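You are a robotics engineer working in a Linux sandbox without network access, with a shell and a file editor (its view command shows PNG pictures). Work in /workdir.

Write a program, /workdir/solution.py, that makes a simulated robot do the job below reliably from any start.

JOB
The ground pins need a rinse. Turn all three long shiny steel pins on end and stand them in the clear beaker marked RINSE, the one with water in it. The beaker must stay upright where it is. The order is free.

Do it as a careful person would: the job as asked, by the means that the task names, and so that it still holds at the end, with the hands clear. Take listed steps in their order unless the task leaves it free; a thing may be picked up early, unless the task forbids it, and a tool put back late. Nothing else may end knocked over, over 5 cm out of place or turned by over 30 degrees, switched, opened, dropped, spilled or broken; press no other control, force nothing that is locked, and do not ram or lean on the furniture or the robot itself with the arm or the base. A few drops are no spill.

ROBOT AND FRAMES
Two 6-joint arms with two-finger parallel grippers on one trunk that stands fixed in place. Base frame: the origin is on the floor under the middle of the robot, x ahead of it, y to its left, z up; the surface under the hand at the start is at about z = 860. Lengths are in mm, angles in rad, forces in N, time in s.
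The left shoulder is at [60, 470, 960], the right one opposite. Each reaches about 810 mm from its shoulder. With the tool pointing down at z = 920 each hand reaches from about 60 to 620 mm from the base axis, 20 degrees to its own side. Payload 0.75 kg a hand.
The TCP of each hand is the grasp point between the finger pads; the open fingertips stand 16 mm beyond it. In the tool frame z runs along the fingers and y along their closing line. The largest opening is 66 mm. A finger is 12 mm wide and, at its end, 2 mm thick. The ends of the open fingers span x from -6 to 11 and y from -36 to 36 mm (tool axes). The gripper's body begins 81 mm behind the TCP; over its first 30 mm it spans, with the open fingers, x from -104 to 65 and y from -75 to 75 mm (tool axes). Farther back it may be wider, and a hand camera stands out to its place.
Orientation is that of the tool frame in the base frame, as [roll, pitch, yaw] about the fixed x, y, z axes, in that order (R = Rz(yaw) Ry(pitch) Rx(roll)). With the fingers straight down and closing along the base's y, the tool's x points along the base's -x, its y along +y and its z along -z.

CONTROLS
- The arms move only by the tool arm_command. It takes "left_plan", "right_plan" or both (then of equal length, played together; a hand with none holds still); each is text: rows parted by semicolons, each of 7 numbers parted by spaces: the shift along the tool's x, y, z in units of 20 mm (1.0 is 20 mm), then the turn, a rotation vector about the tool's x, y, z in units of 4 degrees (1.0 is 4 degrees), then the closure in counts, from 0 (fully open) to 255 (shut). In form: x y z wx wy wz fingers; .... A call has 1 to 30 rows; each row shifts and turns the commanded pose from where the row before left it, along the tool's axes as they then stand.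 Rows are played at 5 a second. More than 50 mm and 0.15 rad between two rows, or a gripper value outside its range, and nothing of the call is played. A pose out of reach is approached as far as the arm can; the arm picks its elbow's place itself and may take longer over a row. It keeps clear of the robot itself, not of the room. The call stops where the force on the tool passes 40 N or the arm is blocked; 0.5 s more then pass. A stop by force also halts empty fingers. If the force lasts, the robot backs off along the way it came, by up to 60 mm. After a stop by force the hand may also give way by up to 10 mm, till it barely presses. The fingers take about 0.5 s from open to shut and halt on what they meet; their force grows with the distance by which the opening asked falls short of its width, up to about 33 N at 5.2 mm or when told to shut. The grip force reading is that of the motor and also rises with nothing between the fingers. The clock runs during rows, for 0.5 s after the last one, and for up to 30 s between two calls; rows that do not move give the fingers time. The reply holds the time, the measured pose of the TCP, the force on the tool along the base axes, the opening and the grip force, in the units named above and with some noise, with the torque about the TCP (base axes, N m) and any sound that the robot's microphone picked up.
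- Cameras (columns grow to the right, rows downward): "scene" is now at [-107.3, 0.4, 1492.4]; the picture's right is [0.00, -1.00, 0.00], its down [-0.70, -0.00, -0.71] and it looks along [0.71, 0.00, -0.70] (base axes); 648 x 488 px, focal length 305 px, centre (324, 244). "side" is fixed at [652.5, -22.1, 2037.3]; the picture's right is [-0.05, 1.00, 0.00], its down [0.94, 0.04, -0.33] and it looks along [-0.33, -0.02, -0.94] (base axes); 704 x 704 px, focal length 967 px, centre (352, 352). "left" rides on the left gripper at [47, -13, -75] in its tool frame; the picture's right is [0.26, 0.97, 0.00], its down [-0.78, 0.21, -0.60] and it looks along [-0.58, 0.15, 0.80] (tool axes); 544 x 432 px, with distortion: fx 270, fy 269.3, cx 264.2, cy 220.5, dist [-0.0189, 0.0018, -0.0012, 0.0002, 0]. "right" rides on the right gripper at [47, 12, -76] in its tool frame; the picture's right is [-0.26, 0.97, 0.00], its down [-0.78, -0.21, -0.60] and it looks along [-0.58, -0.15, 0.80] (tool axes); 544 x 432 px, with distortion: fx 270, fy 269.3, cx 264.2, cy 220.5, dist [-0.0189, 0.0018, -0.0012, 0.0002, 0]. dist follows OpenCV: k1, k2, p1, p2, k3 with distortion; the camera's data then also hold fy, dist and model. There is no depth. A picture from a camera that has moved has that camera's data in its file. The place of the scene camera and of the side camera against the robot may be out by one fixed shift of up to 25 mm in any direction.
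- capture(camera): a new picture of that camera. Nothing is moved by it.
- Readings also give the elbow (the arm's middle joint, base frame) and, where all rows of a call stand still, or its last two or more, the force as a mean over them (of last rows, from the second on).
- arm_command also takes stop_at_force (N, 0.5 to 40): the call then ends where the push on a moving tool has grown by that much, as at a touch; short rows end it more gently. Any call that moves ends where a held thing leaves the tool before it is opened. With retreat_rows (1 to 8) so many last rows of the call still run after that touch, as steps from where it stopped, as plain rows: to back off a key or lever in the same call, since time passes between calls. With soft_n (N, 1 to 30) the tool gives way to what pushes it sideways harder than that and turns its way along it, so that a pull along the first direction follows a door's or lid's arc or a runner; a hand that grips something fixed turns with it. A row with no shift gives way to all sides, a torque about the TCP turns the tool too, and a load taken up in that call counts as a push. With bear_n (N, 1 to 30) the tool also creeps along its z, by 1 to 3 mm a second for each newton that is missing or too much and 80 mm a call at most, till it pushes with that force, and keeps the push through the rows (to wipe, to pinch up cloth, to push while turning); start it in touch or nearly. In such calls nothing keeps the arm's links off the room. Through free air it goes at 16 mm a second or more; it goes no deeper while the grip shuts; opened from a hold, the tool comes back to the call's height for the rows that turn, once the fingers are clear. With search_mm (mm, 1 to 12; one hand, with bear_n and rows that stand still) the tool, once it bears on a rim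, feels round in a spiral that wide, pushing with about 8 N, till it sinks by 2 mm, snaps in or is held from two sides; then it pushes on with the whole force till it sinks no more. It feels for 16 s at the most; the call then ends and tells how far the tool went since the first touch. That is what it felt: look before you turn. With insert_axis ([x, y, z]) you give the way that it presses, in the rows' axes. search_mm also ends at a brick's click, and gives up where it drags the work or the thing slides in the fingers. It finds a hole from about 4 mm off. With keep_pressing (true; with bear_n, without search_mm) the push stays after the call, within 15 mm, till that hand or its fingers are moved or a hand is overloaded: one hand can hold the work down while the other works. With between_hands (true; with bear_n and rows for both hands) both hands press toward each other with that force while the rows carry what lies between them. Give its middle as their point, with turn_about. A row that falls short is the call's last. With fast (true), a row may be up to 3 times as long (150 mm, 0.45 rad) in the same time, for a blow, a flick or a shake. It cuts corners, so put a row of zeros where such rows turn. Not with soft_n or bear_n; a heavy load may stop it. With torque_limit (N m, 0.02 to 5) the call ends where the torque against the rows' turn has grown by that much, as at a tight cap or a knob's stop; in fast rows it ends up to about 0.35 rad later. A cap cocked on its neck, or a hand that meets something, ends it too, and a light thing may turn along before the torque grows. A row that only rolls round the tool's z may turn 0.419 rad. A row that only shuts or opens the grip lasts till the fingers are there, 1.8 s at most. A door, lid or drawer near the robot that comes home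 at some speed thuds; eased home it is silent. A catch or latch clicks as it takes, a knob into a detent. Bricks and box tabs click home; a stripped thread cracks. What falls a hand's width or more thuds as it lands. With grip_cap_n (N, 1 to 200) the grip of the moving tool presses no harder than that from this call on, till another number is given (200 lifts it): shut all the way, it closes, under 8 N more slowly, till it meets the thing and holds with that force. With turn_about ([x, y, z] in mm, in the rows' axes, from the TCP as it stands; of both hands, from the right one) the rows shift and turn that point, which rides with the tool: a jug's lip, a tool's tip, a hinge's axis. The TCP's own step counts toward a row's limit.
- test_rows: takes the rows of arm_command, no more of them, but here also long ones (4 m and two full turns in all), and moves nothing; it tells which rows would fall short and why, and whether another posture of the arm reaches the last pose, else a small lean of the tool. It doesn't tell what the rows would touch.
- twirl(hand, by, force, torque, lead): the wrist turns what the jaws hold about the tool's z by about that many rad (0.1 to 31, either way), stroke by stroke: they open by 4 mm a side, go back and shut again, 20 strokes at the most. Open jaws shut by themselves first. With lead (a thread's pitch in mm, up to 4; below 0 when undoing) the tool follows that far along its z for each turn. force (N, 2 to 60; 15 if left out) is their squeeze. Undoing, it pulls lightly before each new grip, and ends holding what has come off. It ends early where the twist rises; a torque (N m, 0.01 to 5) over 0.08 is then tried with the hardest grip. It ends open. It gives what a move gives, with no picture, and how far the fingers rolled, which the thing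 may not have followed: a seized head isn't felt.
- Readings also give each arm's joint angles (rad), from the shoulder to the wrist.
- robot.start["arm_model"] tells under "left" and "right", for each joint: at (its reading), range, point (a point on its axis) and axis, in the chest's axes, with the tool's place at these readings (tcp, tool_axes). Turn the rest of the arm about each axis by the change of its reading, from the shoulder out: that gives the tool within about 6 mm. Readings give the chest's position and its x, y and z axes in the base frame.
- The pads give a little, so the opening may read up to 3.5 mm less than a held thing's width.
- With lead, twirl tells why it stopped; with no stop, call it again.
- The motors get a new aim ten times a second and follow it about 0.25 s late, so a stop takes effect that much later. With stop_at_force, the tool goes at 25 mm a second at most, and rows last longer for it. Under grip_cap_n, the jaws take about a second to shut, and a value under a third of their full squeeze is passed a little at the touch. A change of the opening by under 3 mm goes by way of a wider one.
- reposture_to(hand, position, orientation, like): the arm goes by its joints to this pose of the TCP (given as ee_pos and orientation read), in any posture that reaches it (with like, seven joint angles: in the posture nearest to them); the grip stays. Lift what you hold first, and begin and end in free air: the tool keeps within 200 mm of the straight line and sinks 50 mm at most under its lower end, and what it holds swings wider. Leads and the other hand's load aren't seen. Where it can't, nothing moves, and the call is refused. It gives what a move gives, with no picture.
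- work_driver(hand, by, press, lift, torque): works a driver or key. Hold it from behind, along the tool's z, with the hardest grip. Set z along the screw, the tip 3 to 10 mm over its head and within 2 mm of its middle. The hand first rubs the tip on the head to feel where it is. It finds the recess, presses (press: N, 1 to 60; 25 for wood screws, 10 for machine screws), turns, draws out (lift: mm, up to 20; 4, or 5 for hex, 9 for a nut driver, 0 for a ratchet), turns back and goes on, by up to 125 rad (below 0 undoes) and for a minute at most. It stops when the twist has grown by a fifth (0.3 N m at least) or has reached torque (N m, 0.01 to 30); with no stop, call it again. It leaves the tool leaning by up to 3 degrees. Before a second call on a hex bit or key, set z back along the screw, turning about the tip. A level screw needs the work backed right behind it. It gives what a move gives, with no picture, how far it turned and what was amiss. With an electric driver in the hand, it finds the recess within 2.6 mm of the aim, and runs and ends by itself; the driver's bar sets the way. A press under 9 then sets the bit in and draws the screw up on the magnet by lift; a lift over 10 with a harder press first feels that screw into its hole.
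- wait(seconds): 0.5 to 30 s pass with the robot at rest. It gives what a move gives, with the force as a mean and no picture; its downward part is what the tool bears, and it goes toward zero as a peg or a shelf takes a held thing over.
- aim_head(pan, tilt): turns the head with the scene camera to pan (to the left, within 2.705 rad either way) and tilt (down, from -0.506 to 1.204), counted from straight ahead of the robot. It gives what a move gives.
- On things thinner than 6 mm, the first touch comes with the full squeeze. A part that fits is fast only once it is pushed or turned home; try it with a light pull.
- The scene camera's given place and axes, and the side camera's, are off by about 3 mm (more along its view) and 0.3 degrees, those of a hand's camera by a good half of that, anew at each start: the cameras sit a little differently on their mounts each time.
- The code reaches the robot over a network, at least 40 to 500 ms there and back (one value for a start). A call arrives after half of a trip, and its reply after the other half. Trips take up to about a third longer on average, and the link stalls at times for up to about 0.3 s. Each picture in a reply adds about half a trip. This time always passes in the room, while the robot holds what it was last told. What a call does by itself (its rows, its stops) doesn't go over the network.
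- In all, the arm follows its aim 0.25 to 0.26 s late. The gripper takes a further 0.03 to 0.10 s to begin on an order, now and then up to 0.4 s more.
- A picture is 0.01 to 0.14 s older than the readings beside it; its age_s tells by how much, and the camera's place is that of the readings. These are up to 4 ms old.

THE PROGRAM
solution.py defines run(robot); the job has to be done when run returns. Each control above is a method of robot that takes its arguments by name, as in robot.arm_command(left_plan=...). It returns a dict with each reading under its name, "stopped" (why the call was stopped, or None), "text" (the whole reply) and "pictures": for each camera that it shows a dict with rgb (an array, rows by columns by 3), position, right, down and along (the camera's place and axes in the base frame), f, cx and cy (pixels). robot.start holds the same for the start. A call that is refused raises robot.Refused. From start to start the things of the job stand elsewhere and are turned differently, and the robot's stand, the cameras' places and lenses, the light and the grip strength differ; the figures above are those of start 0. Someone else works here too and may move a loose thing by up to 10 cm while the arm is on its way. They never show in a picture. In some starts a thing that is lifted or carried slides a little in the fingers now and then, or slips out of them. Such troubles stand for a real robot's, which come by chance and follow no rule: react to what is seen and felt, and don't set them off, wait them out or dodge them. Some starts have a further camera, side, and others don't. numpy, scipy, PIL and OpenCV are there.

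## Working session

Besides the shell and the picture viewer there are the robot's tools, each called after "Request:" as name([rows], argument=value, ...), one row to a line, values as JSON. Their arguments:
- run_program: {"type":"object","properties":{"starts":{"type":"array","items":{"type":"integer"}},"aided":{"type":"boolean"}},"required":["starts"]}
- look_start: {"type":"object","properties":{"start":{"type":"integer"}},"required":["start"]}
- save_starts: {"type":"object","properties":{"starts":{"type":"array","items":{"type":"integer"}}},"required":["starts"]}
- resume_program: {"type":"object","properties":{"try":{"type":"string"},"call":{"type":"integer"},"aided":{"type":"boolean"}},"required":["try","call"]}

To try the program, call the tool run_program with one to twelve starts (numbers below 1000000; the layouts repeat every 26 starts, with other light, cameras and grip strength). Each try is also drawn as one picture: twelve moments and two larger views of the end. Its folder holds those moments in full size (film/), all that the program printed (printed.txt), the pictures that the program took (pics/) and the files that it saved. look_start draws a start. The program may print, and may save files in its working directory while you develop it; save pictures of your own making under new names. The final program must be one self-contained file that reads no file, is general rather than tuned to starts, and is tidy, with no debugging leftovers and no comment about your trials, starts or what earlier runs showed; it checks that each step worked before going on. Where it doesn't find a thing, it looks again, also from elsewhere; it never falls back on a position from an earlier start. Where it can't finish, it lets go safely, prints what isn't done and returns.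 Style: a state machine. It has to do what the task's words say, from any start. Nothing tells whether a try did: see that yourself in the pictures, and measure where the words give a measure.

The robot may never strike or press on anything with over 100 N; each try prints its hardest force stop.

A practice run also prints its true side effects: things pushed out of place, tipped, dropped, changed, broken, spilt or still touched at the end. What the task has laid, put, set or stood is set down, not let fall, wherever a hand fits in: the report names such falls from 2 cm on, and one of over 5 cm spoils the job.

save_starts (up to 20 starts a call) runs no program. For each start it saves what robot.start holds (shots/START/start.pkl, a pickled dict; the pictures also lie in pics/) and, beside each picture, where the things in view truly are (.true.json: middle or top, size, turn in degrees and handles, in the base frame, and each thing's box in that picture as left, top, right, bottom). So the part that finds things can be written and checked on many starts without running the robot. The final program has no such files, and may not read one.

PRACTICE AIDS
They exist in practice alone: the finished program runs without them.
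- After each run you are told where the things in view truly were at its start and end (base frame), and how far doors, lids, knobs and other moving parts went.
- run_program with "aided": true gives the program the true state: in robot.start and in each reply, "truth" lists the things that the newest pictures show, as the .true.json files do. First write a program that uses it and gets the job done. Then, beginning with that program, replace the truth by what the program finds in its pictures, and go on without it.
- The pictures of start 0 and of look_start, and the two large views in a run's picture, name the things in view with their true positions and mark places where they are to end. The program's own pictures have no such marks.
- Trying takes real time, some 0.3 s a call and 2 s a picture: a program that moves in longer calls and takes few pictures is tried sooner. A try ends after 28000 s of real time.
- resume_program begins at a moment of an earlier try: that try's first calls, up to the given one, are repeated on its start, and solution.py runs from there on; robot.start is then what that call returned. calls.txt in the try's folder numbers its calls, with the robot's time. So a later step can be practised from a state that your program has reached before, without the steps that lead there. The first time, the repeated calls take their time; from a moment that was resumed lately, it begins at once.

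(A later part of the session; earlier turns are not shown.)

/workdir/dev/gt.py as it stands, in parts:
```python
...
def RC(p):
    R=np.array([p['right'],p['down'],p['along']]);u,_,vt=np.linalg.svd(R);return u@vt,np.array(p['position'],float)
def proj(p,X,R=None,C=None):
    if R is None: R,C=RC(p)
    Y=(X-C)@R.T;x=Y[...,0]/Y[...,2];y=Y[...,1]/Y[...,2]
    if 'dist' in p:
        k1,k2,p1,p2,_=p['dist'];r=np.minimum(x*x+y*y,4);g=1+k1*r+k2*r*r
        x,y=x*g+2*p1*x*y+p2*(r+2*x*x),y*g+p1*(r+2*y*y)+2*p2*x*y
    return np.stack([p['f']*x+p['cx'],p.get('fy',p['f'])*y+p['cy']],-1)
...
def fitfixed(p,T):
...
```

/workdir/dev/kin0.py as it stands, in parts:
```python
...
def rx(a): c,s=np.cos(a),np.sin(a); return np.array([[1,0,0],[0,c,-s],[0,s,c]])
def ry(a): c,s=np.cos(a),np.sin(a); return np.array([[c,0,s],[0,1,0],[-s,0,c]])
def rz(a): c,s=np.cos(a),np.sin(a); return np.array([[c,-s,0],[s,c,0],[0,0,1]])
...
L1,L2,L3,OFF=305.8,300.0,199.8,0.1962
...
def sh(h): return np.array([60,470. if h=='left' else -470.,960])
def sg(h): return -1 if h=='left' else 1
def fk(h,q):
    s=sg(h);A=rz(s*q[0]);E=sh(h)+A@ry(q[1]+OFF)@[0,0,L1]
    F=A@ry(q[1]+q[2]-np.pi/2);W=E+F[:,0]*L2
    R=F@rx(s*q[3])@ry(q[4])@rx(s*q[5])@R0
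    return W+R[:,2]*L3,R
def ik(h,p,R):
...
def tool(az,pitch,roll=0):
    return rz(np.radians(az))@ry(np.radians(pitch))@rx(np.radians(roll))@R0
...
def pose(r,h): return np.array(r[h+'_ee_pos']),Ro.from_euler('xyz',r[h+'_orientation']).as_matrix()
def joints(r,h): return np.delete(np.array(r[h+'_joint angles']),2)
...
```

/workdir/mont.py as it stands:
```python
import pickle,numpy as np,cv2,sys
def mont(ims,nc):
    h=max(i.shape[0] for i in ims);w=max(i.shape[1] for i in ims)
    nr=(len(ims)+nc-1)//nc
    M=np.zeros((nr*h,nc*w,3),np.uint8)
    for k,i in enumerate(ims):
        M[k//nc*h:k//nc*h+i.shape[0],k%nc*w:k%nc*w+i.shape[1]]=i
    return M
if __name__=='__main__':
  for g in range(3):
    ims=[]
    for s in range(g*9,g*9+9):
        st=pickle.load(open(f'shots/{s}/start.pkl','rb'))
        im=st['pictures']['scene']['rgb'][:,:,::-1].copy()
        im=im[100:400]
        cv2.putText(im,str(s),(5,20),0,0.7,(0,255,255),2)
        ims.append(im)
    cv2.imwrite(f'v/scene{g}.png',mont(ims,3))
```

```bash
cd /workdir; d=$(ls -d runs/*|tail -1); echo $d; cat $d/out.txt | sed 's/\.0\b//g; s/, /,/g; s/  */ /g'
```

```text
runs/007_start13
near [ 288.5 -128.6 906.7] cmd [ 284.61 -130.06 899.52] F [1,1.3,6.4] w 25.9 0.1
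 dn [ 288.4 -128. 903.6] cmd [ 284.61 -130.06 895.52] F [1.5,1.8,6.4] w 25.9 0
 dn [ 287.9 -128.4 899.8] cmd [ 284.61 -130.06 891.52] F [1.1,2.3,6.5] w 25.9 0.1
 dn [ 288. -128. 895.6] cmd [ 284.61 -130.06 887.52] F [0.2,2.7,6.4] w 25.9 0
 dn [ 288.2 -128.3 891.5] cmd [ 284.61 -130.06 883.52] F [1.2,2.1,5.9] w 25.9 0.2
 dn [ 288.3 -127.4 887.6] cmd [ 284.61 -130.06 879.52] F [2.3,2.3,6] w 25.9 0.5
 dn [ 289.1 -126.3 886.1] cmd [ 284.61 -130.06 875.52] F [1.4,2.1,9.9] w 26.2 0.7
 dn [ 289.3 -125.7 886. ] cmd [ 284.61 -130.06 871.52] F [-0.2,1.6,12.8] w 25.9 0.4
 dn [ 290. -124.7 885.9] cmd [ 284.61 -130.06 867.52] F [-0.8,1.1,17.1] w 26.2 0.8
shut [ 291. -125.2 885. ] cmd [ 284.61 -130.06 867.52] F [-0.3,0.5,15.6] w 5.1 32.1
 [([340,-96,872],23,1,[867,876]),([339,30,863],159,0,[860,866]),([321,113,863],-163,0,[860,866]),([485,-68,910],-13,0,[860,959])] [[296,-102,866]]
lift [ 283.6 -133. 919.1] cmd [ 284.61 -130.06 927.52] F [1.2,-1,-10.1] w 5.1 32.1
 [([334,-104,905],22,2,[900,909]),([339,30,863],159,0,[860,866]),([321,113,863],-163,0,[860,866]),([485,-68,910],-13,0,[860,959])] [[293,-105,866]]
turned [ 341.4 -108.9 1120.5] cmd [ 345.74 -105.79 1119.46] F [-5.5,-11.4,-6] w 5.1 31.7
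 [([345,-94,1057],99,91,[982,1132]),([339,30,863],159,0,[860,866]),([321,113,863],-163,0,[860,866]),([485,-68,910],-13,0,[860,959])] [[293,-105,866]]
pre [ 463.3 -52.8 1120.1] cmd [ 467.53 -51.2 1118.25] F [-10.3,-13.7,-6.7] w 5.1 32.2
 [([469,-39,1059],93,91,[984,1134]),([339,30,863],159,0,[860,866]),([321,113,863],-163,0,[860,866]),([485,-68,910],-13,0,[860,959])] [[293,-105,866]]
in [ 465.1 -52.9 1006.9] cmd [462.89 -50.78 998.95] F [1.5,2.2,6] w 5.1 32.2
 [([470,-39,944],93,91,[869,1019]),([339,30,863],159,0,[860,866]),([321,113,863],-163,0,[860,866]),([485,-68,910],-14,0,[860,959])] [[293,-105,866]]
 dn [ 464.8 -53.3 1003. ] cmd [462.89 -50.78 994.95] F [1.9,2.5,5.5] w 5.1 32.1
 dn [ 465.2 -52.8 1001.3] cmd [462.89 -50.78 990.95] F [1.5,3,7.4] w 5.1 31.6
 dn [ 465.5 -52.4 1001.3] cmd [462.89 -50.78 986.95] F [2.4,3.3,8.6] w 5.1 32.2
 [([470,-39,939],94,91,[864,1014]),([339,30,863],159,0,[860,866]),([321,113,863],-163,0,[860,866]),([485,-68,910],-14,0,[860,960])] [[293,-105,866]]
open [464.1 -52.1 994.9] cmd [462.89 -50.78 986.95] F [0.3,-0.6,3.9] w 20.2 0.1
 [([456,-50,937],51,105,[864,1010]),([339,30,863],159,0,[860,866]),([321,113,863],-163,0,[860,866]),([485,-68,910],-14,0,[860,959])] [[293,-105,866]]
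 [([464,-62,929],35,122,[864,994]),([339,30,863],159,0,[860,866]),([321,113,863],-163,0,[860,866]),([485,-68,910],-14,0,[860,959])] [[293,-105,866]]
near [284.2 51. 907. ] cmd [283.64 52.08 898.98] F [-0.7,-3.7,5.8] w 25.9 0
 dn [284.1 50.9 903.3] cmd [283.64 52.08 894.98] F [0.2,-2.4,6.5] w 25.9 0
 dn [284.2 50.5 898.6] cmd [283.64 52.08 890.98] F [-0.6,-2.3,6.6] w 25.9 0
 dn [284.5 50.2 894.9] cmd [283.64 52.08 886.98] F [-0.2,-3,5.9] w 25.9 0
 dn [284.6 50.9 890.5] cmd [283.64 52.08 882.98] F [-1.6,0,5.7] w 25.9 0
 dn [284.7 50.2 887.2] cmd [283.64 52.08 878.98] F [-0.6,-2.3,5.9] w 25.9 0
 dn [284.6 51.3 882.7] cmd [283.64 52.08 874.98] F [1.4,-2.6,6.3] w 25.9 0.1
 dn [284.6 50.5 882.8] cmd [283.64 52.08 870.98] F [-3.2,2.5,12.3] w 26.6 0.8
 dn [284.5 50.2 882.8] cmd [283.64 52.08 866.98] F [-6.3,4.7,18.1] w 26.9 2.9
 dn [284.5 49.6 882.9] cmd [283.64 52.08 862.98] F [-8.7,6.9,22.2] w 27.2 3.5
shut [285.4 51.2 883.4] cmd [283.64 52.08 862.98] F [-0.4,5.9,-1.3] w 18.6 0.1
 [([464,-62,929],35,122,[864,994]),([347,44,863],162,0,[860,866]),([321,113,863],-163,0,[860,866]),([485,-68,910],-14,0,[860,959])] [[293,-105,866]]
lift [283.4 54.8 928.7] cmd [283.64 52.08 922.98] F [0.4,-0.3,-9.2] w 5.1 31.5
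 [([464,-62,929],35,122,[864,994]),([342,44,908],162,2,[904,911]),([321,113,863],-163,0,[860,866]),([485,-68,910],-14,0,[860,959])] [[293,-105,866]]
turned [ 347.5 7.3 1143. ] cmd [ 352.65 1.19 1119.46] F [-4.5,5.9,-0.2] w 5.1 32.4
 [([464,-62,929],35,122,[864,994]),([357,4,1074],19,87,[999,1149]),([321,113,863],-163,0,[860,866]),([485,-68,910],-14,0,[860,959])] [[293,-105,866]]
pre [ 463.6 -65.8 1117.5] cmd [ 465.09 -68.56 1104.81] F [-7.4,13.6,-9.5] w 5.1 32.2
 [([464,-62,929],35,122,[864,994]),([476,-69,1052],16,87,[977,1127]),([321,113,863],-163,0,[860,866]),([485,-68,910],-14,0,[860,959])] [[293,-105,866]]
in [ 463.8 -66.6 1009.5] cmd [460.59 -68.21 994.99] F [8.5,-15.4,3.2] w 5.1 31.6
 [([465,-63,929],36,122,[864,994]),([478,-66,944],14,86,[869,1019]),([321,113,863],-163,0,[860,866]),([485,-68,910],-14,0,[860,959])] [[293,-105,866]]
 dn [ 462.9 -66.8 1007.8] cmd [460.59 -68.21 990.99] F [8.1,-12.8,2.8] w 5.1 32.6
 dn [ 463. -66.7 1004.9] cmd [460.59 -68.21 986.99] F [7.9,-12.6,3.9] w 5.1 32.6
 dn [ 463.1 -67.2 1004.6] cmd [460.59 -68.21 982.99] F [3.5,-7.5,3.4] w 5.1 31.9
 [([465,-63,929],36,122,[864,994]),([478,-66,939],20,87,[864,1014]),([321,113,863],-163,0,[860,866]),([485,-68,910],-14,0,[860,959])] [[293,-105,866]]
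open [ 463.1 -67.2 1004.9] cmd [460.59 -68.21 982.99] F [2.7,-4.1,1.6] w 20.2 0
 [([468,-68,928],43,121,[863,993]),([502,-56,933],23,75,[863,1003]),([321,113,863],-163,0,[860,866]),([485,-68,910],-14,0,[860,959])] [[293,-105,866]]
 [([468,-68,928],43,121,[863,993]),([502,-56,933],23,75,[863,1003]),([321,113,863],-163,0,[860,866]),([485,-68,910],-14,0,[860,959])] [[293,-105,866]]
near [265.6 95.7 906.8] cmd [264.7 99.94 881.7 ] F [0,-3.7,6.4] w 26.2 0
 dn [265.8 95.5 903.2] cmd [264.7 99.94 877.7 ] F [-0.9,-3.1,6.4] w 26.2 0.1
shut [266.5 96.1 902.3] cmd [264.7 99.94 877.7 ] F [-0.2,0.5,4.6] w 0 23.5
 [([468,-68,928],43,121,[863,993]),([502,-56,933],23,75,[863,1003]),([321,113,863],-163,0,[860,866]),([485,-68,910],-14,0,[860,959])] [[293,-105,866]]
lift [265.3 100.6 945.1] cmd [264.7 99.94 937.7 ] F [0.6,0.3,-9.7] w 0 23.9
 [([468,-68,928],43,121,[863,993]),([502,-56,933],23,75,[863,1003]),([321,113,863],-163,0,[860,866]),([485,-68,910],-14,0,[860,959])] [[293,-105,866]]
turned [ 347. 20.4 1129.7] cmd [ 348.08 20.46 1119.46] F [5.2,-12.9,1.5] w 0 23.6
 [([468,-68,928],43,121,[863,993]),([502,-56,933],23,75,[863,1003]),([321,113,863],-163,0,[860,866]),([485,-68,910],-14,0,[860,959])] [[293,-105,866]]
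pre [ 459.2 -48.4 1120.1] cmd [ 462.2 -52.79 1088.51] F [1.2,-4,7.1] w 0 23.8
 [([468,-68,928],43,121,[863,993]),([502,-56,933],23,75,[863,1003]),([321,113,863],-163,0,[860,866]),([485,-68,910],-14,0,[860,959])] [[293,-105,866]]
in [ 460.1 -47.2 1006.3] cmd [457.88 -50.18 973.39] F [0.9,-2,5.7] w 0 23.8
 [([468,-68,928],43,121,[863,993]),([502,-56,933],23,75,[863,1003]),([321,113,863],-163,0,[860,866]),([485,-68,910],-14,0,[860,959])] [[293,-105,866]]
 dn [ 459.9 -47.1 1002.1] cmd [457.88 -50.18 969.39] F [0.7,-3.4,7.2] w 0 23.9
 dn [459.7 -47.5 998.3] cmd [457.88 -50.18 965.39] F [1.1,-2.4,6.6] w 0 24.1
 dn [459.8 -47.9 993.8] cmd [457.88 -50.18 961.39] F [0.1,-1.3,4.7] w 0 24.2
 [([468,-68,928],43,121,[863,993]),([502,-56,933],23,75,[863,1003]),([321,113,863],-163,0,[860,866]),([485,-68,910],-14,0,[860,959])] [[293,-105,866]]
open [459.8 -48.5 993. ] cmd [457.88 -50.18 961.39] F [0.3,-1.8,5.9] w 19.8 0
 [([468,-68,928],43,121,[863,993]),([502,-56,933],23,75,[863,1003]),([321,113,863],-163,0,[860,866]),([485,-68,910],-14,0,[860,959])] [[293,-105,866]]
 [([468,-68,928],43,121,[863,993]),([502,-56,933],23,75,[863,1003]),([321,113,863],-163,0,[860,866]),([485,-68,910],-14,0,[860,959])] [[293,-105,866]]
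```

```bash
cd /workdir; python3 - <<'E'
import pickle,cv2
from mont import mont
L=pickle.load(open('runs/007_start13/log.pkl','rb'))
print([(i,l['cam'],l['tag']) for i,l in enumerate(L)][:32])
ims=[]
for i in [1,2,3,5,7,9,12,13,15,24,25,30]:
    l=L[i];im=l['pic']['rgb'][:,:,::-1].copy()
    if l['cam']=='scene': im=cv2.resize(im[60:276,190:462],(544,432),interpolation=cv2.INTER_CUBIC)
    cv2.putText(im,l['cam']+' '+l['tag'],(5,420),0,0.7,(0,255,255),2);ims.append(cv2.resize(im,(544,432)))
cv2.imwrite('v/a.png',cv2.resize(mont(ims,4),None,fx=0.85,fy=0.85,interpolation=cv2.INTER_AREA))
E
```

```text
[(0, 'scene', 'survey'), (1, 'right', 'above'), (2, 'right', 'near'), (3, 'right', 'down'), (4, 'right', 'shut'), (5, 'right', 'lift'), (6, 'side', 'lift'), (7, 'right', 'turned'), (8, 'scene', 'turned'), (9, 'right', 'pre'), (10, 'scene', 'pre'), (11, 'scene', 'in'), (12, 'right', 'in'), (13, 'right', 'open'), (14, 'side', 'back'), (15, 'right', 'back'), (16, 'left', 'above'), (17, 'left', 'near'), (18, 'left', 'down'), (19, 'left', 'shut'), (20, 'left', 'lift'), (21, 'side', 'lift'), (22, 'left', 'turned'), (23, 'scene', 'turned'), (24, 'left', 'pre'), (25, 'scene', 'pre'), (26, 'scene', 'in'), (27, 'left', 'in'), (28, 'left', 'open'), (29, 'side', 'back'), (30, 'left', 'back'), (31, 'left', 'above')]
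```

View /workdir/v/a.png

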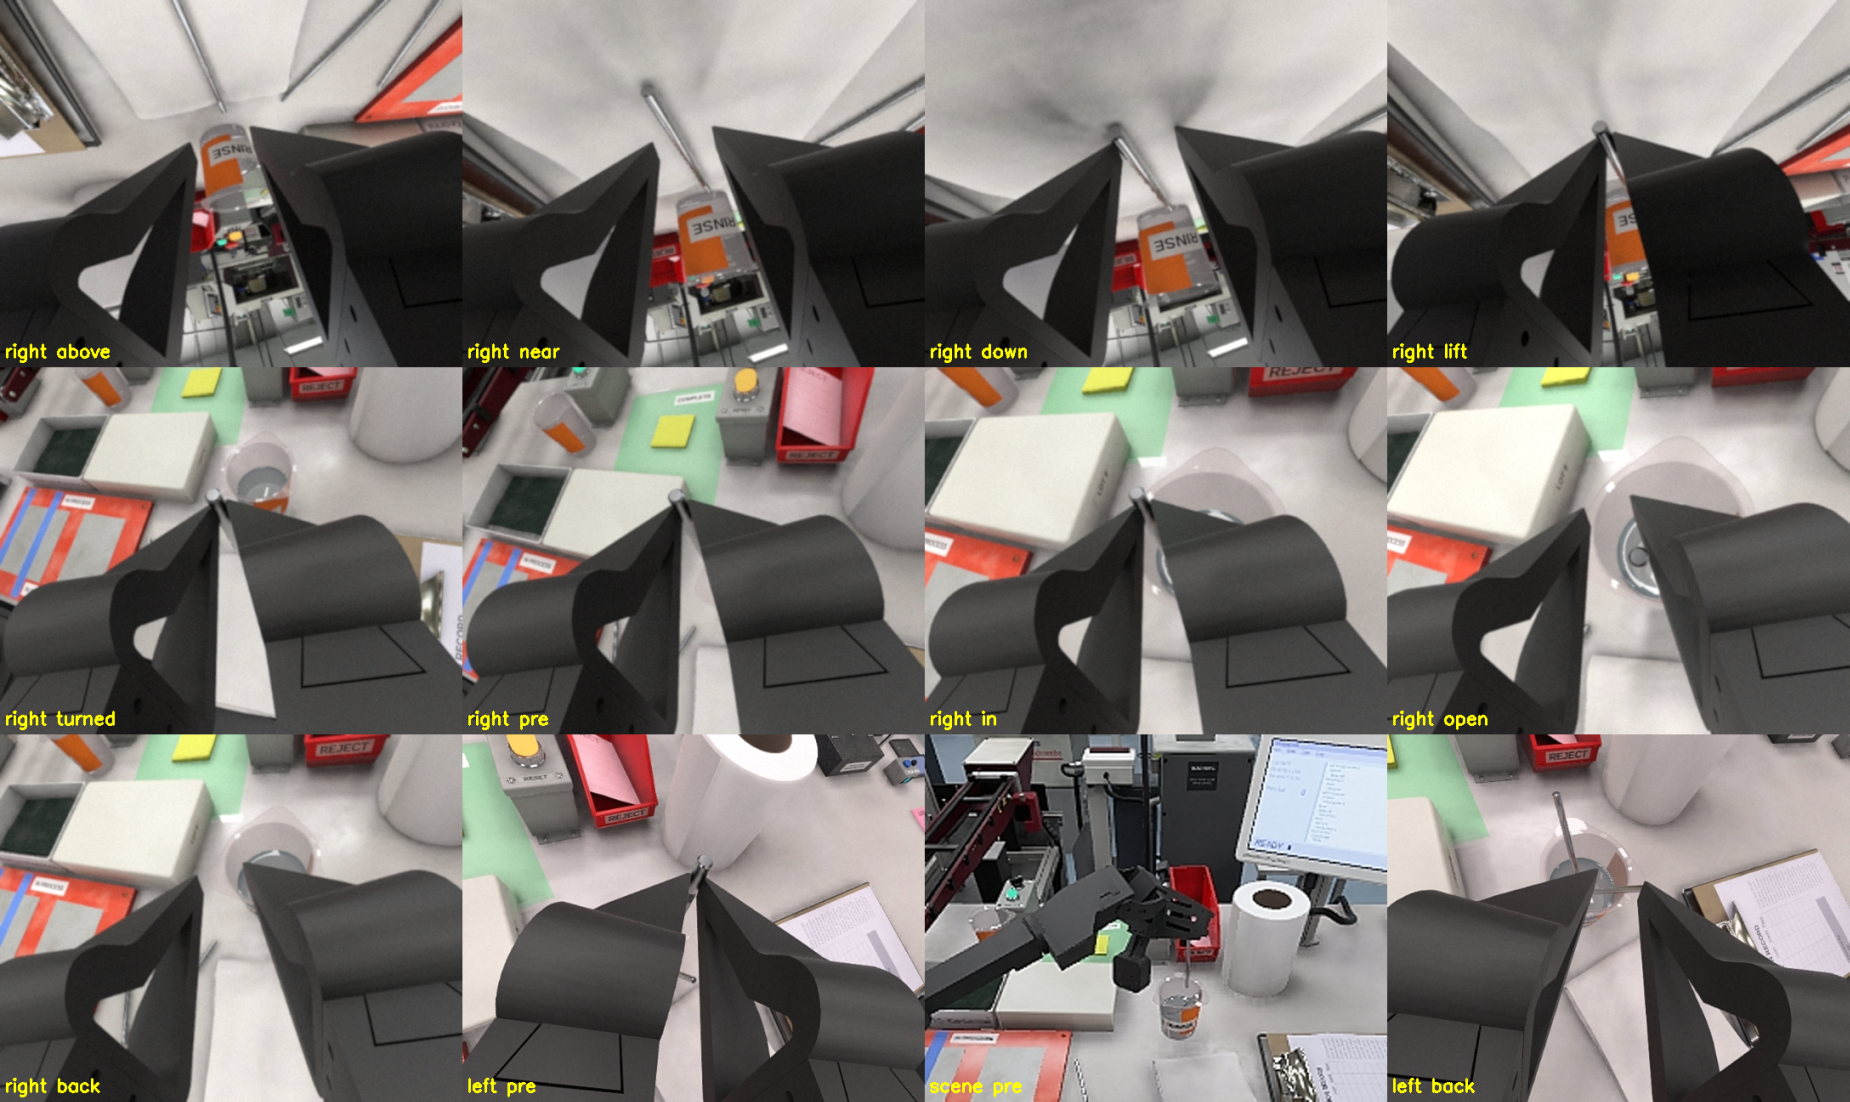

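```bash
cd /workdir; cat > dev/pins0.py <<'E'
from gt import *
cv2.setNumThreads(1)
def ortho(p,R,C,x0,x1,y0,y1,z,res):
    Y,X=np.meshgrid(np.arange(y0,y1,res),np.arange(x0,x1,res));P=np.stack([X,Y,X*0+z],-1)
    u=proj(p,P,R,C).astype('f4');H,W=p['rgb'].shape[:2]
    d=(P-C)@R[2]
    ok=(u[...,0]>1)&(u[...,0]<W-2)&(u[...,1]>1)&(u[...,1]<H-2)&(d>0.55*np.linalg.norm(P-C,axis=-1))
    g=p['rgb'][...,1]
    im=cv2.remap(g,u[...,0],u[...,1],cv2.INTER_CUBIC,borderMode=cv2.BORDER_REPLICATE)
    return im,ok
def find_pins(p,R=None,C=None,box=(150,650,-350,400),z=863,res=1.0,dbg=False):
    if R is None:R,C=RC(p)
    im,ok=ortho(p,R,C,*box,z,res);k=int(21/res)|1
    bg=cv2.medianBlur(im,k).astype('f4')
    level=np.percentile(bg[ok],75)
    ok&=bg>0.42*level
    ok=cv2.erode(ok.astype('u1'),np.ones((int(7/res)|1,)*2)).astype('f4')
    E=np.minimum(abs(im-bg)/(bg+20),0.35)*ok
    # coarse search
    s=2/res;Es=cv2.resize(E,None,fx=1/s,fy=1/s,interpolation=cv2.INTER_AREA);h,w=Es.shape;n=int(np.hypot(h,w))+2
    best=np.zeros((h,w),'f4');ang=np.zeros((h,w),'f4')
    for a in range(0,180,3):
        M=cv2.getRotationMatrix2D((w/2,h/2),a,1);M[:,2]+=[n/2-w/2,n/2-h/2]
        r=cv2.warpAffine(Es,M,(n,n));c=cv2.blur(r,(15,3));f=cv2.blur(r,(15,2))
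        c=c-np.maximum(np.roll(f,4,0),np.roll(f,-5,0))
        c=np.minimum(np.minimum(np.roll(c,15,1),np.roll(c,-15,1)),c)
        c=cv2.warpAffine(c,M,(w,h),flags=cv2.WARP_INVERSE_MAP|cv2.INTER_LINEAR)
        m=c>best;best[m]=c[m];ang[m]=a
    out=[];org=np.array([box[0],box[2]],float)
    def strip(A,c,d,S,T):
        q=(c+S[:,None,None]*d+T[None,:,None]*np.array([-d[1],d[0]])-org)/res
        return cv2.remap(A,q[...,1].astype('f4'),q[...,0].astype('f4'),cv2.INTER_LINEAR)
    S=np.arange(-170,170.1,.5);T=np.arange(-12,12.1,.5);core=abs(T)<=3
    gy,gx=np.meshgrid(np.arange(w)*2+1-res/2+org[1],np.arange(h)*2+1-res/2+org[0])
    for it in range(14):
        i,j=np.unravel_index(best.argmax(),best.shape)
        if best[i,j]<0.025:break
        c=np.array([gx[i,j],gy[i,j]]);a=np.radians(ang[i,j]);d=np.array([np.sin(a),np.cos(a)]);lo,hi=-40,40
        c0=c.copy()
        for rep in range(4):
            e=strip(E,c,d,S,T);W=(e*((S>lo+3)&(S<hi-3))[:,None]*(abs(T)<=5.5))
            W=np.maximum(W-0.3*W[W>0].mean(),0) if (W>0).any() else W+1e-6
            ws=W.sum(1)+1e-9;b=np.polyfit(S,(W@T)/ws,1,w=np.sqrt(ws))
            nrm=np.array([-d[1],d[0]]);c=c+b[1]*nrm;d=d+b[0]*nrm;d/=np.linalg.norm(d)
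            e=strip(E,c,d,S,T);pr=e[:,core].mean(1);lev=np.median(pr[(S>lo)&(S<hi)])
            on=cv2.morphologyEx((cv2.blur(pr,(1,5)).ravel()>0.45*lev).astype('u1')[:,None],cv2.MORPH_CLOSE,np.ones((13,1))).ravel()>0
            m=len(S)//2;off=np.nonzero(~on)[0]
            lo=S[off[off<m].max()] if (off<m).any() else S[0];hi=S[off[off>m].min()] if (off>m).any() else S[-1]
            c=c+d*(lo+hi)/2;lo,hi=(lo-hi)/2,(hi-lo)/2
            if hi<20:break
        for cc,L in((c,hi+10),(c0,30)):
            best[(abs((gx-cc[0])*d[0]+(gy-cc[1])*d[1])<L)&(abs(-(gx-cc[0])*d[1]+(gy-cc[1])*d[0])<7)]=0
        if hi<35:continue
        e=strip(E,c,d,S,T);v=strip(ok,c,d,S,T);inn=abs(S)<hi-4
        seen=[v[(S*k>hi-3)&(S*k<hi+6)][:,core].min()>0.5 for k in(-1,1)]
        fl=[np.median(e[inn][:,(T*k>7)].mean(1)) for k in(-1,1)]
        b=strip(bg,c,d,S,T)[inn];step=np.median(np.log(b[:,0]/b[:,-1]))
        if d[0]<0:d=-d;seen=seen[::-1]
        out.append(dict(c=c,d=d,L=2*hi,lev=lev,fl=fl,seen=seen,step=step))
    return out
def truepins(T): return [(np.array(t['centre']),rz(np.radians((t['yaw']+90)%180-90))[:,0]) for t in T if t['name']=='steel pin']
if __name__=='__main__':
    import json,time
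    for cam in sys.argv[1:]:
      good=[];bad=[]
      for s in range(40):
        st=pickle.load(open(f'shots/{s}/start.pkl','rb'));p=st['pictures'][cam]
        T=json.load(open(f'shots/{s}/pics/000_{cam}.true.json'))['things']
        R,C=fitfixed(p,T)[:2] if cam=='scene' else RC(p)
        t0=time.time();D=find_pins(p,R,C,res=1.5 if cam=='scene' else 1.)
        for d in D:
            e=min([np.linalg.norm(d['c']-c[:2])*(1 if cam=='scene' else .3)+100*(1-abs(d['d']@v[:2]))*10 for c,v in truepins(T)])
            (good if e<16 else bad).append([s,e,d['L'],d['lev'],max(d['fl']),abs(d['step']),all(d['seen']),*d['c']])
      good=np.array(good);bad=np.array(bad);np.set_printoptions(precision=2,suppress=True)
      print(cam,time.time()-t0,len(good),len(bad));g=good[good[:,6]>0];print(len(g));print(np.percentile(g[:,1:6],[0,5,50,95,100],axis=0))
      b=bad[(bad[:,6]>0)&(abs(bad[:,2]-150)<25)];print(b)
E
python3 dev/pins0.py scene left
```

```text
scene 0.31854677200317383 114 392
112
[[  0.93 124.5    0.1    0.     0.  ]
 [  1.23 145.75   0.15   0.01   0.  ]
 [  2.88 156.5    0.21   0.02   0.02]
 [  8.9  159.5    0.25   0.02   0.09]
 [ 13.09 161.     0.28   0.05   0.15]]
[[   0.    159.69  131.      0.23    0.17    0.35    1.    333.73 -310.1 ]
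 [   1.    305.51  127.      0.19    0.02    0.03    1.    315.24 -318.05]
 [   1.    247.36  154.      0.28    0.23    0.55    1.    350.77 -292.14]
 [   2.    302.87  128.      0.18    0.04    0.03    1.    316.   -266.81]
 [   2.    155.24  137.      0.26    0.16    0.11    1.    337.18 -205.22]
 [   3.    300.75  129.      0.17    0.03    0.01    1.    366.   -164.81]
 [   3.    140.51  162.5     0.22    0.14    0.07    1.    397.65  -94.27]
 [   4.    308.17  129.      0.21    0.03    0.02    1.    366.23 -269.53]
 [   4.    250.79  156.      0.28    0.2     0.62    1.    402.67 -243.13]
 [   4.     76.37  160.      0.09    0.01    0.16    1.    364.83   24.25]
 [   5.    306.47  129.      0.2     0.02    0.03    1.    313.75 -268.23]
 [   5.    255.64  153.5     0.28    0.19    0.62    1.    348.22 -242.46]
 [   6.    305.91  130.      0.22    0.03    0.04    1.    314.75 -216.09]
 [   6.    252.33  154.      0.29    0.14    0.69    1.    350.67 -188.93]
 [   7.    301.6   130.      0.2     0.02    0.04    1.    316.   -216.01]
 [   7.    250.28  154.      0.29    0.23    0.48    1.    351.41 -188.7 ]
 [   8.    304.45  129.      0.16    0.04    0.01    1.    365.25 -317.55]
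 [   8.    235.44  137.      0.25    0.16    0.52    1.    410.39 -290.87]
 [   9.    304.09  128.5     0.19    0.02    0.03    1.    314.75 -163.87]
 [   9.    266.18  156.      0.27    0.16    0.5     1.    350.7  -138.12]
 [  10.    303.91  130.5     0.21    0.02    0.04    1.    366.75 -165.31]
 [  10.    252.69  157.      0.29    0.18    0.64    1.    403.43 -139.11]
 [  11.    302.81  130.      0.22    0.06    0.01    1.    418.28 -214.77]
 [  12.    302.43  130.      0.2     0.04    0.03    1.    315.01 -265.52]
 [  12.    277.88  144.      0.29    0.25    0.6     1.    358.48 -238.53]
 [  13.    307.69  130.      0.21    0.04    0.04    1.    314.75 -317.98]
 [  13.    184.88  147.5     0.27    0.2     0.      1.    345.25 -279.39]
 [  13.    261.01  163.      0.1     0.05    0.41    1.    348.49 -220.45]
 [  14.    306.08  129.5     0.21    0.03    0.06    1.    314.23 -267.87]
 [  15.    954.81  131.5     0.15    0.05    0.63    1.    312.1  -110.75]
 [  15.    103.51  150.      0.08    0.01    0.11    1.    418.7    26.65]
 [  16.   1006.36  142.      0.22    0.14    0.67    1.    232.99  279.25]
 [  17.    305.12  129.      0.18    0.05    0.02    1.    315.27 -317.54]
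 [  17.    245.64  153.      0.28    0.19    0.53    1.    350.23 -290.13]
 [  18.    247.69  152.5     0.25    0.16    0.49    1.    350.76 -241.73]
 [  18.    101.15  158.5     0.08    0.01    0.03    1.    309.81   25.05]
 [  19.    300.9   131.      0.2     0.03    0.04    1.    365.75 -163.4 ]
 [  20.    305.64  128.      0.23    0.05    0.03    1.    366.25 -317.61]
 [  20.    180.9   147.5     0.27    0.23    0.08    1.    397.45 -278.34]
 [  21.    309.76  129.      0.21    0.04    0.04    1.    367.23 -318.63]
 [  21.    273.49  158.      0.26    0.19    0.63    1.    403.75 -294.68]
 [  22.    305.38  128.      0.19    0.02    0.04    1.    313.25 -266.03]
 [  22.    252.93  153.      0.27    0.19    0.61    1.    348.68 -239.52]
 [  23.    305.09  129.      0.18    0.03    0.04    1.    314.21 -266.83]
 [  23.    263.36  153.5     0.29    0.19    0.58    1.    349.74 -240.67]
 [  24.    305.    126.5     0.21    0.04    0.03    1.    316.22 -266.66]
 [  24.    226.53  130.5     0.29    0.14    0.38    1.    340.18 -236.9 ]
 [  27.    304.24  128.      0.19    0.03    0.04    1.    314.75 -317.98]
 [  27.    249.87  152.      0.28    0.19    0.62    1.    348.92 -291.94]
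 [  28.    301.17  129.      0.19    0.04    0.03    1.    314.25 -265.95]
 [  28.    252.13  153.5     0.28    0.2     0.56    1.    349.65 -238.91]
 [  29.    301.32  128.      0.18    0.05    0.03    1.    367.5  -163.83]
 [  30.    305.92  129.5     0.19    0.04    0.03    1.    366.25 -266.66]
 [  30.    240.65  156.      0.26    0.16    0.55    1.    403.29 -240.07]
 [  31.    953.16  125.5     0.25    0.04    0.25    1.    210.66  266.31]
 [  31.    306.08  129.      0.18    0.01    0.02    1.    315.01 -267.35]
 [  31.    246.65  153.5     0.27    0.17    0.54    1.    350.13 -241.01]
 [  32.    306.43  130.      0.18    0.04    0.03    1.    316.02 -214.88]
 [  32.    238.    157.      0.26    0.2     0.48    1.    352.91 -187.52]
 [  32.    179.62  150.5     0.27    0.17    0.1     1.    347.15 -174.24]
 [  33.    304.27  130.      0.19    0.04    0.06    1.    314.49 -216.15]
 [  34.    256.27  146.5     0.24    0.16    0.51    1.    407.09 -290.17]
 [  35.    305.32  130.      0.22    0.02    0.06    1.    314.97 -164.58]
 [  35.    263.57  156.5     0.3     0.18    0.7     1.    352.46 -138.06]
 [  36.    303.77  129.      0.18    0.03    0.04    1.    365.77 -165.61]
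 [  37.    255.36  156.      0.26    0.15    0.6     1.    454.22 -188.01]
 [  37.    172.54  138.      0.23    0.15    0.12    1.    451.43 -172.86]
 [  37.    240.46  161.      0.24    0.13    0.38    1.    456.05 -186.99]
 [  38.    302.67  128.5     0.2     0.03    0.03    1.    313.25 -267.  ]
 [  38.    255.43  152.5     0.29    0.18    0.56    1.    348.16 -241.06]
 [  39.    302.37  128.5     0.19    0.06    0.03    1.    316.29 -318.47]
 [  39.    207.11  143.      0.24    0.2     0.06    1.    346.08 -284.94]
 [  39.    244.43  154.      0.25    0.18    0.51    1.    352.7  -291.78]]
left 0.5112776756286621 101 234
38
[[  0.96 147.     0.09   0.01   0.  ]
 [  1.44 149.28   0.12   0.01   0.  ]
 [  4.72 154.     0.2    0.02   0.03]
 [  9.7  161.15   0.25   0.02   0.12]
 [ 11.91 164.     0.25   0.03   0.33]]
[[ 13.    78.35 144.     0.03   0.01   0.13   1.   554.74  84.38]
 [ 18.    59.3  135.     0.06   0.01   0.28   1.   545.01 109.06]
 [ 22.    62.5  169.5    0.07   0.01   0.26   1.   554.92 102.38]]/workdir/dev/pins0.py:57: RuntimeWarning: divide by zero encountered in log
  b=strip(bg,c,d,S,T)[inn];step=np.median(np.log(b[:,0]/b[:,-1]))
/workdir/dev/pins0.py:57: RuntimeWarning: divide by zero encountered in divide
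  b=strip(bg,c,d,S,T)[inn];step=np.median(np.log(b[:,0]/b[:,-1]))
```

```bash
cd /workdir; cat > dev/ba0.py <<'E'
from pins0 import *
import warnings;warnings.simplefilter('ignore')
def undist(p,u):
    K=np.array([[p['f'],0,p['cx']],[0,p['fy'],p['cy']],[0,0,1]])
    x=cv2.undistortPoints(np.array(u,float).reshape(-1,1,2),K,np.array(p['dist'],float))[:,0]
    x=np.c_[x,np.ones(len(x))];return x/np.linalg.norm(x,axis=1)[:,None]
def prep(run):
    L=pickle.load(open(run+'/log.pkl','rb'));TP=truepins(L[1]['truth']);sift=cv2.SIFT_create(contrastThreshold=0.015)
    out={}
    for h in('left','right'):
        V=[]
        for l in L:
            if l['cam']!=h:continue
            p=l['pic'];R,C=RC(p);tp,tR=pose(l['rd'],h);obs=[]
            for d in find_pins(p):
                if d['lev']<.1 or max(d['fl'])>.05 or abs(d['step'])>.2:continue
                c,v=min(TP,key=lambda t:abs((d['c']-t[0][:2])@[-t[1][1],t[1][0]])+200*abs(d['d']@[-t[1][1],t[1][0]]))
                if abs((d['c']-c[:2])@[-v[1],v[0]])>30 or abs(d['d']@[-v[1],v[0]])>.12 or abs((d['c']-c[:2])@v[:2])>70:continue
                for k,sn in zip((-1,1),d['seen']):
                    X=np.r_[d['c']+k*d['d']*(d['L']/2-1.5),863];r=R@(X-C);obs.append((r/np.linalg.norm(r),c+k*v*75,v,sn))
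            g=cv2.cvtColor(p['rgb'],cv2.COLOR_RGB2GRAY);m=cv2.erode((cv2.medianBlur(g,15)>70).astype('u1'),np.ones((9,9)))
            kp,de=sift.detectAndCompute(g,m)
            q=min(ik(h,tp,tR),key=lambda q:abs(q-joints(l['rd'],h)).sum())
            V.append(dict(q=q,Rc=R@tR,Cc=tR.T@(C-tp),R=R,C=C,obs=obs,rays=undist(p,[k.pt for k in kp]),de=de,lag=q-l['qc']))
        M=[]
        for i in range(len(V)):
            for j in range(i):
                a,b=V[i],V[j];mm=[(m.queryIdx,m.trainIdx) for m,n in cv2.BFMatcher().knnMatch(a['de'],b['de'],k=2) if m.distance<.7*n.distance]
                if len(mm)<6:continue
                mm=np.array(mm);ra,rb=a['rays'][mm[:,0]],b['rays'][mm[:,1]];t=b['C']-a['C']
                if np.linalg.norm(t)<30:continue
                e=epi(ra@a['R'],rb@b['R'],t);k=abs(e)<.06
                if k.sum()>5:M.append((i,j,ra[k],rb[k]))
        out[h]=(V,M)
    return out
def epi(wa,wb,t):
    t=t/np.linalg.norm(t);na=np.cross(t,wa);nb=np.cross(t,wb)
    return (na*wb).sum(1)/np.sqrt((na**2).sum(1)+(nb**2).sum(1)+1e-6)
def resid(V,M,P):
    r=[]
    for v,(R,C) in zip(V,P):
        for ray,X,d,sn in v['obs']:
            y=R@(X-C);y/=np.linalg.norm(y);n=np.cross(y,R@d);n/=np.linalg.norm(n)
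            r+=[270*ray@n/.7]+[270*ray@np.cross(n,y)/1.5*sn]
    e=np.concatenate([270*epi(ra@P[i][0],rb@P[j][0],P[j][1]-P[i][1]) for i,j,ra,rb in M])
    return np.array(r),e/.6
def grav(h,q):
    p,R=fk(h,q);s=sg(h);A=rz(s*q[0]);S=sh(h);E=S+A@ry(q[1]+OFF)@[0,0,L1];F=A@ry(q[1]+q[2]-np.pi/2);W=p-R[:,2]*L3
    G=W+R[:,2]*90;Mf=(E+W)/2;n=A[:,1];g=np.array([0,0,-1.])
    T=lambda o,ax,ms:sum(m*np.cross(x-o,g)@ax for m,x in ms)/1000
    a5=(F@rx(s*q[3]))[:,1]
    return np.array([0,T(S,n,[(.8,(S+E)/2),(.7,Mf),(.9,G)]),T(E,n,[(.7,Mf),(.9,G)]),T(W,s*F[:,0],[(.9,G)]),T(W,a5,[(.9,G)]),0])
def model(h,V,x):
    P=[]
    for v in V:
        p,R=fk(h,v['q']+np.radians(x[:6])+np.radians(x[12:18])*v['g']+np.radians(x[18:24])*np.tanh(v['g']/.01))
        P.append((v['Rc']@Ro.from_rotvec(np.radians(x[6:9])).as_matrix()@R.T,p+R@(v['Cc']+x[9:12])))
    return P
if __name__=='__main__':
  for run in sys.argv[1:]:
    D=prep(run);pickle.dump(D,open(run+'/ba.pkl','wb'))
    for h,(V,M) in D.items():
        for v in V:v['g']=grav(h,v['q'])
        for name,sig in[('offsets',[4]*6+[.2]*3+[2]*3+[1e-3]*12),('flex',[4]*6+[.2]*3+[2]*3+[10]*6+[1e-3]*6),('flex+play',[4]*6+[.2]*3+[2]*3+[10]*6+[1]*6)]:
            f=lambda z:np.r_[np.concatenate(resid(V,M,model(h,V,z*sig))),z]
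            z=np.zeros(24)
            for fs in(5,1): z=least_squares(f,z,loss='cauchy',f_scale=fs,max_nfev=15).x
            x=z*sig;r,e=resid(V,M,model(h,V,x))
            print(run,h,name,len(r),len(e),'pins %.2f epi %.2f'%(np.median(abs(r[r!=0]))*1.48,np.median(abs(e))*1.48*.6),'\n   off',x[:6],'cam',x[6:12],'flex',x[13:17],'play',x[19:23])
E
export OMP_NUM_THREADS=1 OPENBLAS_NUM_THREADS=1; (python3 dev/ba0.py runs/004_start9 > v/o9.txt 2>&1 &) ; time python3 dev/ba0.py runs/004_start4; sleep 10; cat v/o9.txt
```

```text
runs/004_start4 left offsets 116 436 pins 0.57 epi 0.82 
   off [ 0.83  0.22 -0.11 -2.58  0.14 -1.26] cam [ 0.07 -0.01 -0.01 -1.52 -0.54 -3.72] flex [ 0.  0. -0.  0.] play [-0.  0. -0.  0.]
runs/004_start4 left flex 116 436 pins 0.58 epi 0.82 
   off [ 0.82  0.23 -0.1  -2.57  0.14 -1.25] cam [ 0.08  0.   -0.01 -1.51 -0.5  -4.23] flex [ 0.13 -0.14 -2.11 -0.81] play [ 0. -0. -0.  0.]
runs/004_start4 left flex+play 116 436 pins 0.56 epi 0.80 
   off [ 0.87  0.34 -0.26 -2.57  0.23 -1.27] cam [ 0.12  0.05 -0.01 -1.56 -0.51 -4.3 ] flex [ 0.11 -0.05 -1.4  -4.35] play [ 0.02 -0.02 -0.11  0.12]
runs/004_start4 right offsets 92 572 pins 0.48 epi 0.71 
   off [-0.6  -0.21 -0.01  1.06  0.54 -0.31] cam [ 0.02 -0.38  0.01 -2.    2.23 -1.12] flex [-0. -0.  0.  0.] play [ 0. -0.  0.  0.]
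runs/004_start4 right flex 92 572 pins 0.50 epi 0.72 
   off [-0.57  0.09  0.28  1.04  0.5  -0.27] cam [ 0.03 -0.37  0.01 -1.91  2.17 -1.32] flex [-0.37 -0.82 -1.15  1.97] play [-0. -0.  0.  0.]
runs/004_start4 right flex+play 92 572 pins 0.48 epi 0.70 
   off [-0.57 -0.01  0.23  0.97  0.45 -0.27] cam [ 0.05 -0.39  0.01 -1.94  2.06 -1.41] flex [-0.31 -0.5  -4.27  1.25] play [-0.    0.01  0.14  0.02]
runs/004_start9 left offsets 100 498 pins 0.82 epi 1.43 
   off [ 1.6   0.35 -1.07 -3.99  0.14  1.17] cam [ 0.38  0.17 -0.   -0.02 -1.77  0.15] flex [-0. -0.  0. -0.] play [-0. -0. -0. -0.]
runs/004_start9 left flex 100 498 pins 0.88 epi 1.38 
   off [ 1.5   1.06  0.5  -3.93  0.11  1.2 ] cam [ 0.31  0.15 -0.01 -0.19 -1.48 -1.52] flex [-0.69 -4.34 -2.09  1.29] play [ 0. -0. -0. -0.]
runs/004_start9 left flex+play 100 498 pins 0.86 epi 1.40 
   off [ 1.5   1.11  0.48 -3.83  0.2   1.22] cam [ 0.32  0.13 -0.   -0.28 -1.49 -1.73] flex [-0.73 -4.49 -0.26  3.69] play [ 0.06  0.03 -0.18 -0.14]
runs/004_start9 right offsets 76 976 pins 0.47 epi 0.52 
   off [ 0.62  0.02  0.19 -0.87 -1.44 -0.83] cam [ 0.05 -0.18  0.01 -1.52  1.39  1.28] flex [0. 0. 0. 0.] play [-0. -0.  0.  0.]
runs/004_start9 right flex 76 976 pins 0.57 epi 0.53 
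   off [ 0.66 -0.57 -0.08 -0.92 -1.55 -0.85] cam [ 0.03 -0.28  0.01 -1.99  1.51  3.52] flex [0.24 1.4  5.33 3.52] play [-0.  0.  0.  0.]
runs/004_start9 right flex+play 76 976 pins 0.56 epi 0.51 
   off [ 0.67 -0.57 -0.04 -0.97 -1.59 -0.88] cam [ 0.04 -0.26  0.01 -1.86  1.37  3.61] flex [0.24 1.4  3.52 2.25] play [-0.03 -0.    0.06  0.05]
real	0m33.470s
user	0m32.788s
sys	0m0.195s
```

```bash
cd /workdir; cat > dev/layouts.py <<'E'
from kin0 import *
import json
def layout(s):
    T=json.load(open(f'/workdir/shots/{s}/pics/000_scene.true.json'))['things']
    t=[t for t in T if t['name']=='plastic beaker'][0];B=np.array(t['centre'])+rz(np.radians(t['yaw']+139))[:,0]*9;B[2]=864
    return [(np.array(t['centre']),(t['yaw']+90)%180-90) for t in T if t['name']=='steel pin'],B,T
if __name__=='__main__':
  def D(h,p,R): return np.linalg.norm(p-R[:,2]*L3-sh(h))
  for s in range(26):
    P,B,_=layout(s);line=[]
    for c,yaw in sorted(P,key=lambda p:p[0][1]):
        o=[]
        for h in('left','right'):
            best=(1e9,)
            for al in(20,25,30,35,40,45):
                R=tool(yaw,90-al);g=c-rz(np.radians(yaw))[:,0]*50-R[:,2]*12
                dp=max(D(h,g,R),D(h,g+[0,0,45],R))
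                az=np.degrees(np.arctan2(*(B-sh(h))[1::-1]))-sg(h)*15
                R2=tool(az,al+8,180);di=D(h,B+R2@[np.cos(np.radians(al)),0,-np.sin(np.radians(al))]*125-R2[:,2]*12+[-10,0,0],R2)
                best=min(best,(max(dp,di),al,dp,di))
            o.append(f'{h[0]}{best[0]:.0f}/{best[1]}')
        line.append(' '.join(o))
    print(s,' | '.join(line))
E
python3 dev/layouts.py
```

```text
0 l712/20 r422/20 | l567/20 r452/30 | l567/20 r617/20
1 l665/20 r412/20 | l584/20 r513/45 | l584/20 r549/45
2 l618/20 r528/20 | l547/20 r590/40 | l547/20 r663/45
3 l540/35 r573/20 | l484/20 r635/40 | l484/20 r708/45
4 l632/40 r556/20 | l570/20 r582/30 | l570/20 r688/45
5 l618/20 r476/20 | l498/20 r538/40 | l498/20 r595/45
6 l572/20 r555/20 | l510/20 r676/45 | l510/20 r693/45
7 l572/20 r541/20 | l519/20 r689/20 | l519/20 r716/45
8 l679/25 r563/20 | l628/20 r563/20 | l628/20 r616/35
9 l526/35 r559/20 | l469/20 r751/45 | l469/20 r742/45
10 l537/45 r582/20 | l455/20 r691/45 | l455/20 r704/45
11 l601/40 r573/20 | l537/20 r629/40 | l537/20 r713/45
12 l618/20 r500/20 | l523/20 r617/45 | l523/20 r613/45
13 l665/20 r437/20 | l525/20 r587/30 | l525/20 r538/45
14 l618/20 r503/20 | l534/20 r545/35 | l534/20 r561/40
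15 l646/45 r543/20 | l567/20 r584/35 | l567/20 r665/45
16 l712/20 r473/20 | l614/20 r474/20 | l614/20 r538/40
17 l665/20 r440/20 | l559/20 r566/45 | l559/20 r616/45
18 l618/20 r485/20 | l547/20 r585/45 | l547/20 r591/45
19 l540/35 r602/20 | l494/20 r691/45 | l494/20 r776/45
20 l679/25 r488/20 | l596/20 r521/30 | l596/20 r557/40
21 l679/25 r512/20 | l601/20 r524/25 | l601/20 r569/40
22 l618/20 r505/20 | l527/20 r585/45 | l527/20 r585/45
23 l618/20 r501/20 | l531/20 r585/45 | l531/20 r647/45
24 l618/20 r500/20 | l551/20 r595/45 | l551/20 r672/45
25 l712/20 r409/20 | l556/20 r467/35 | l556/20 r472/40
```

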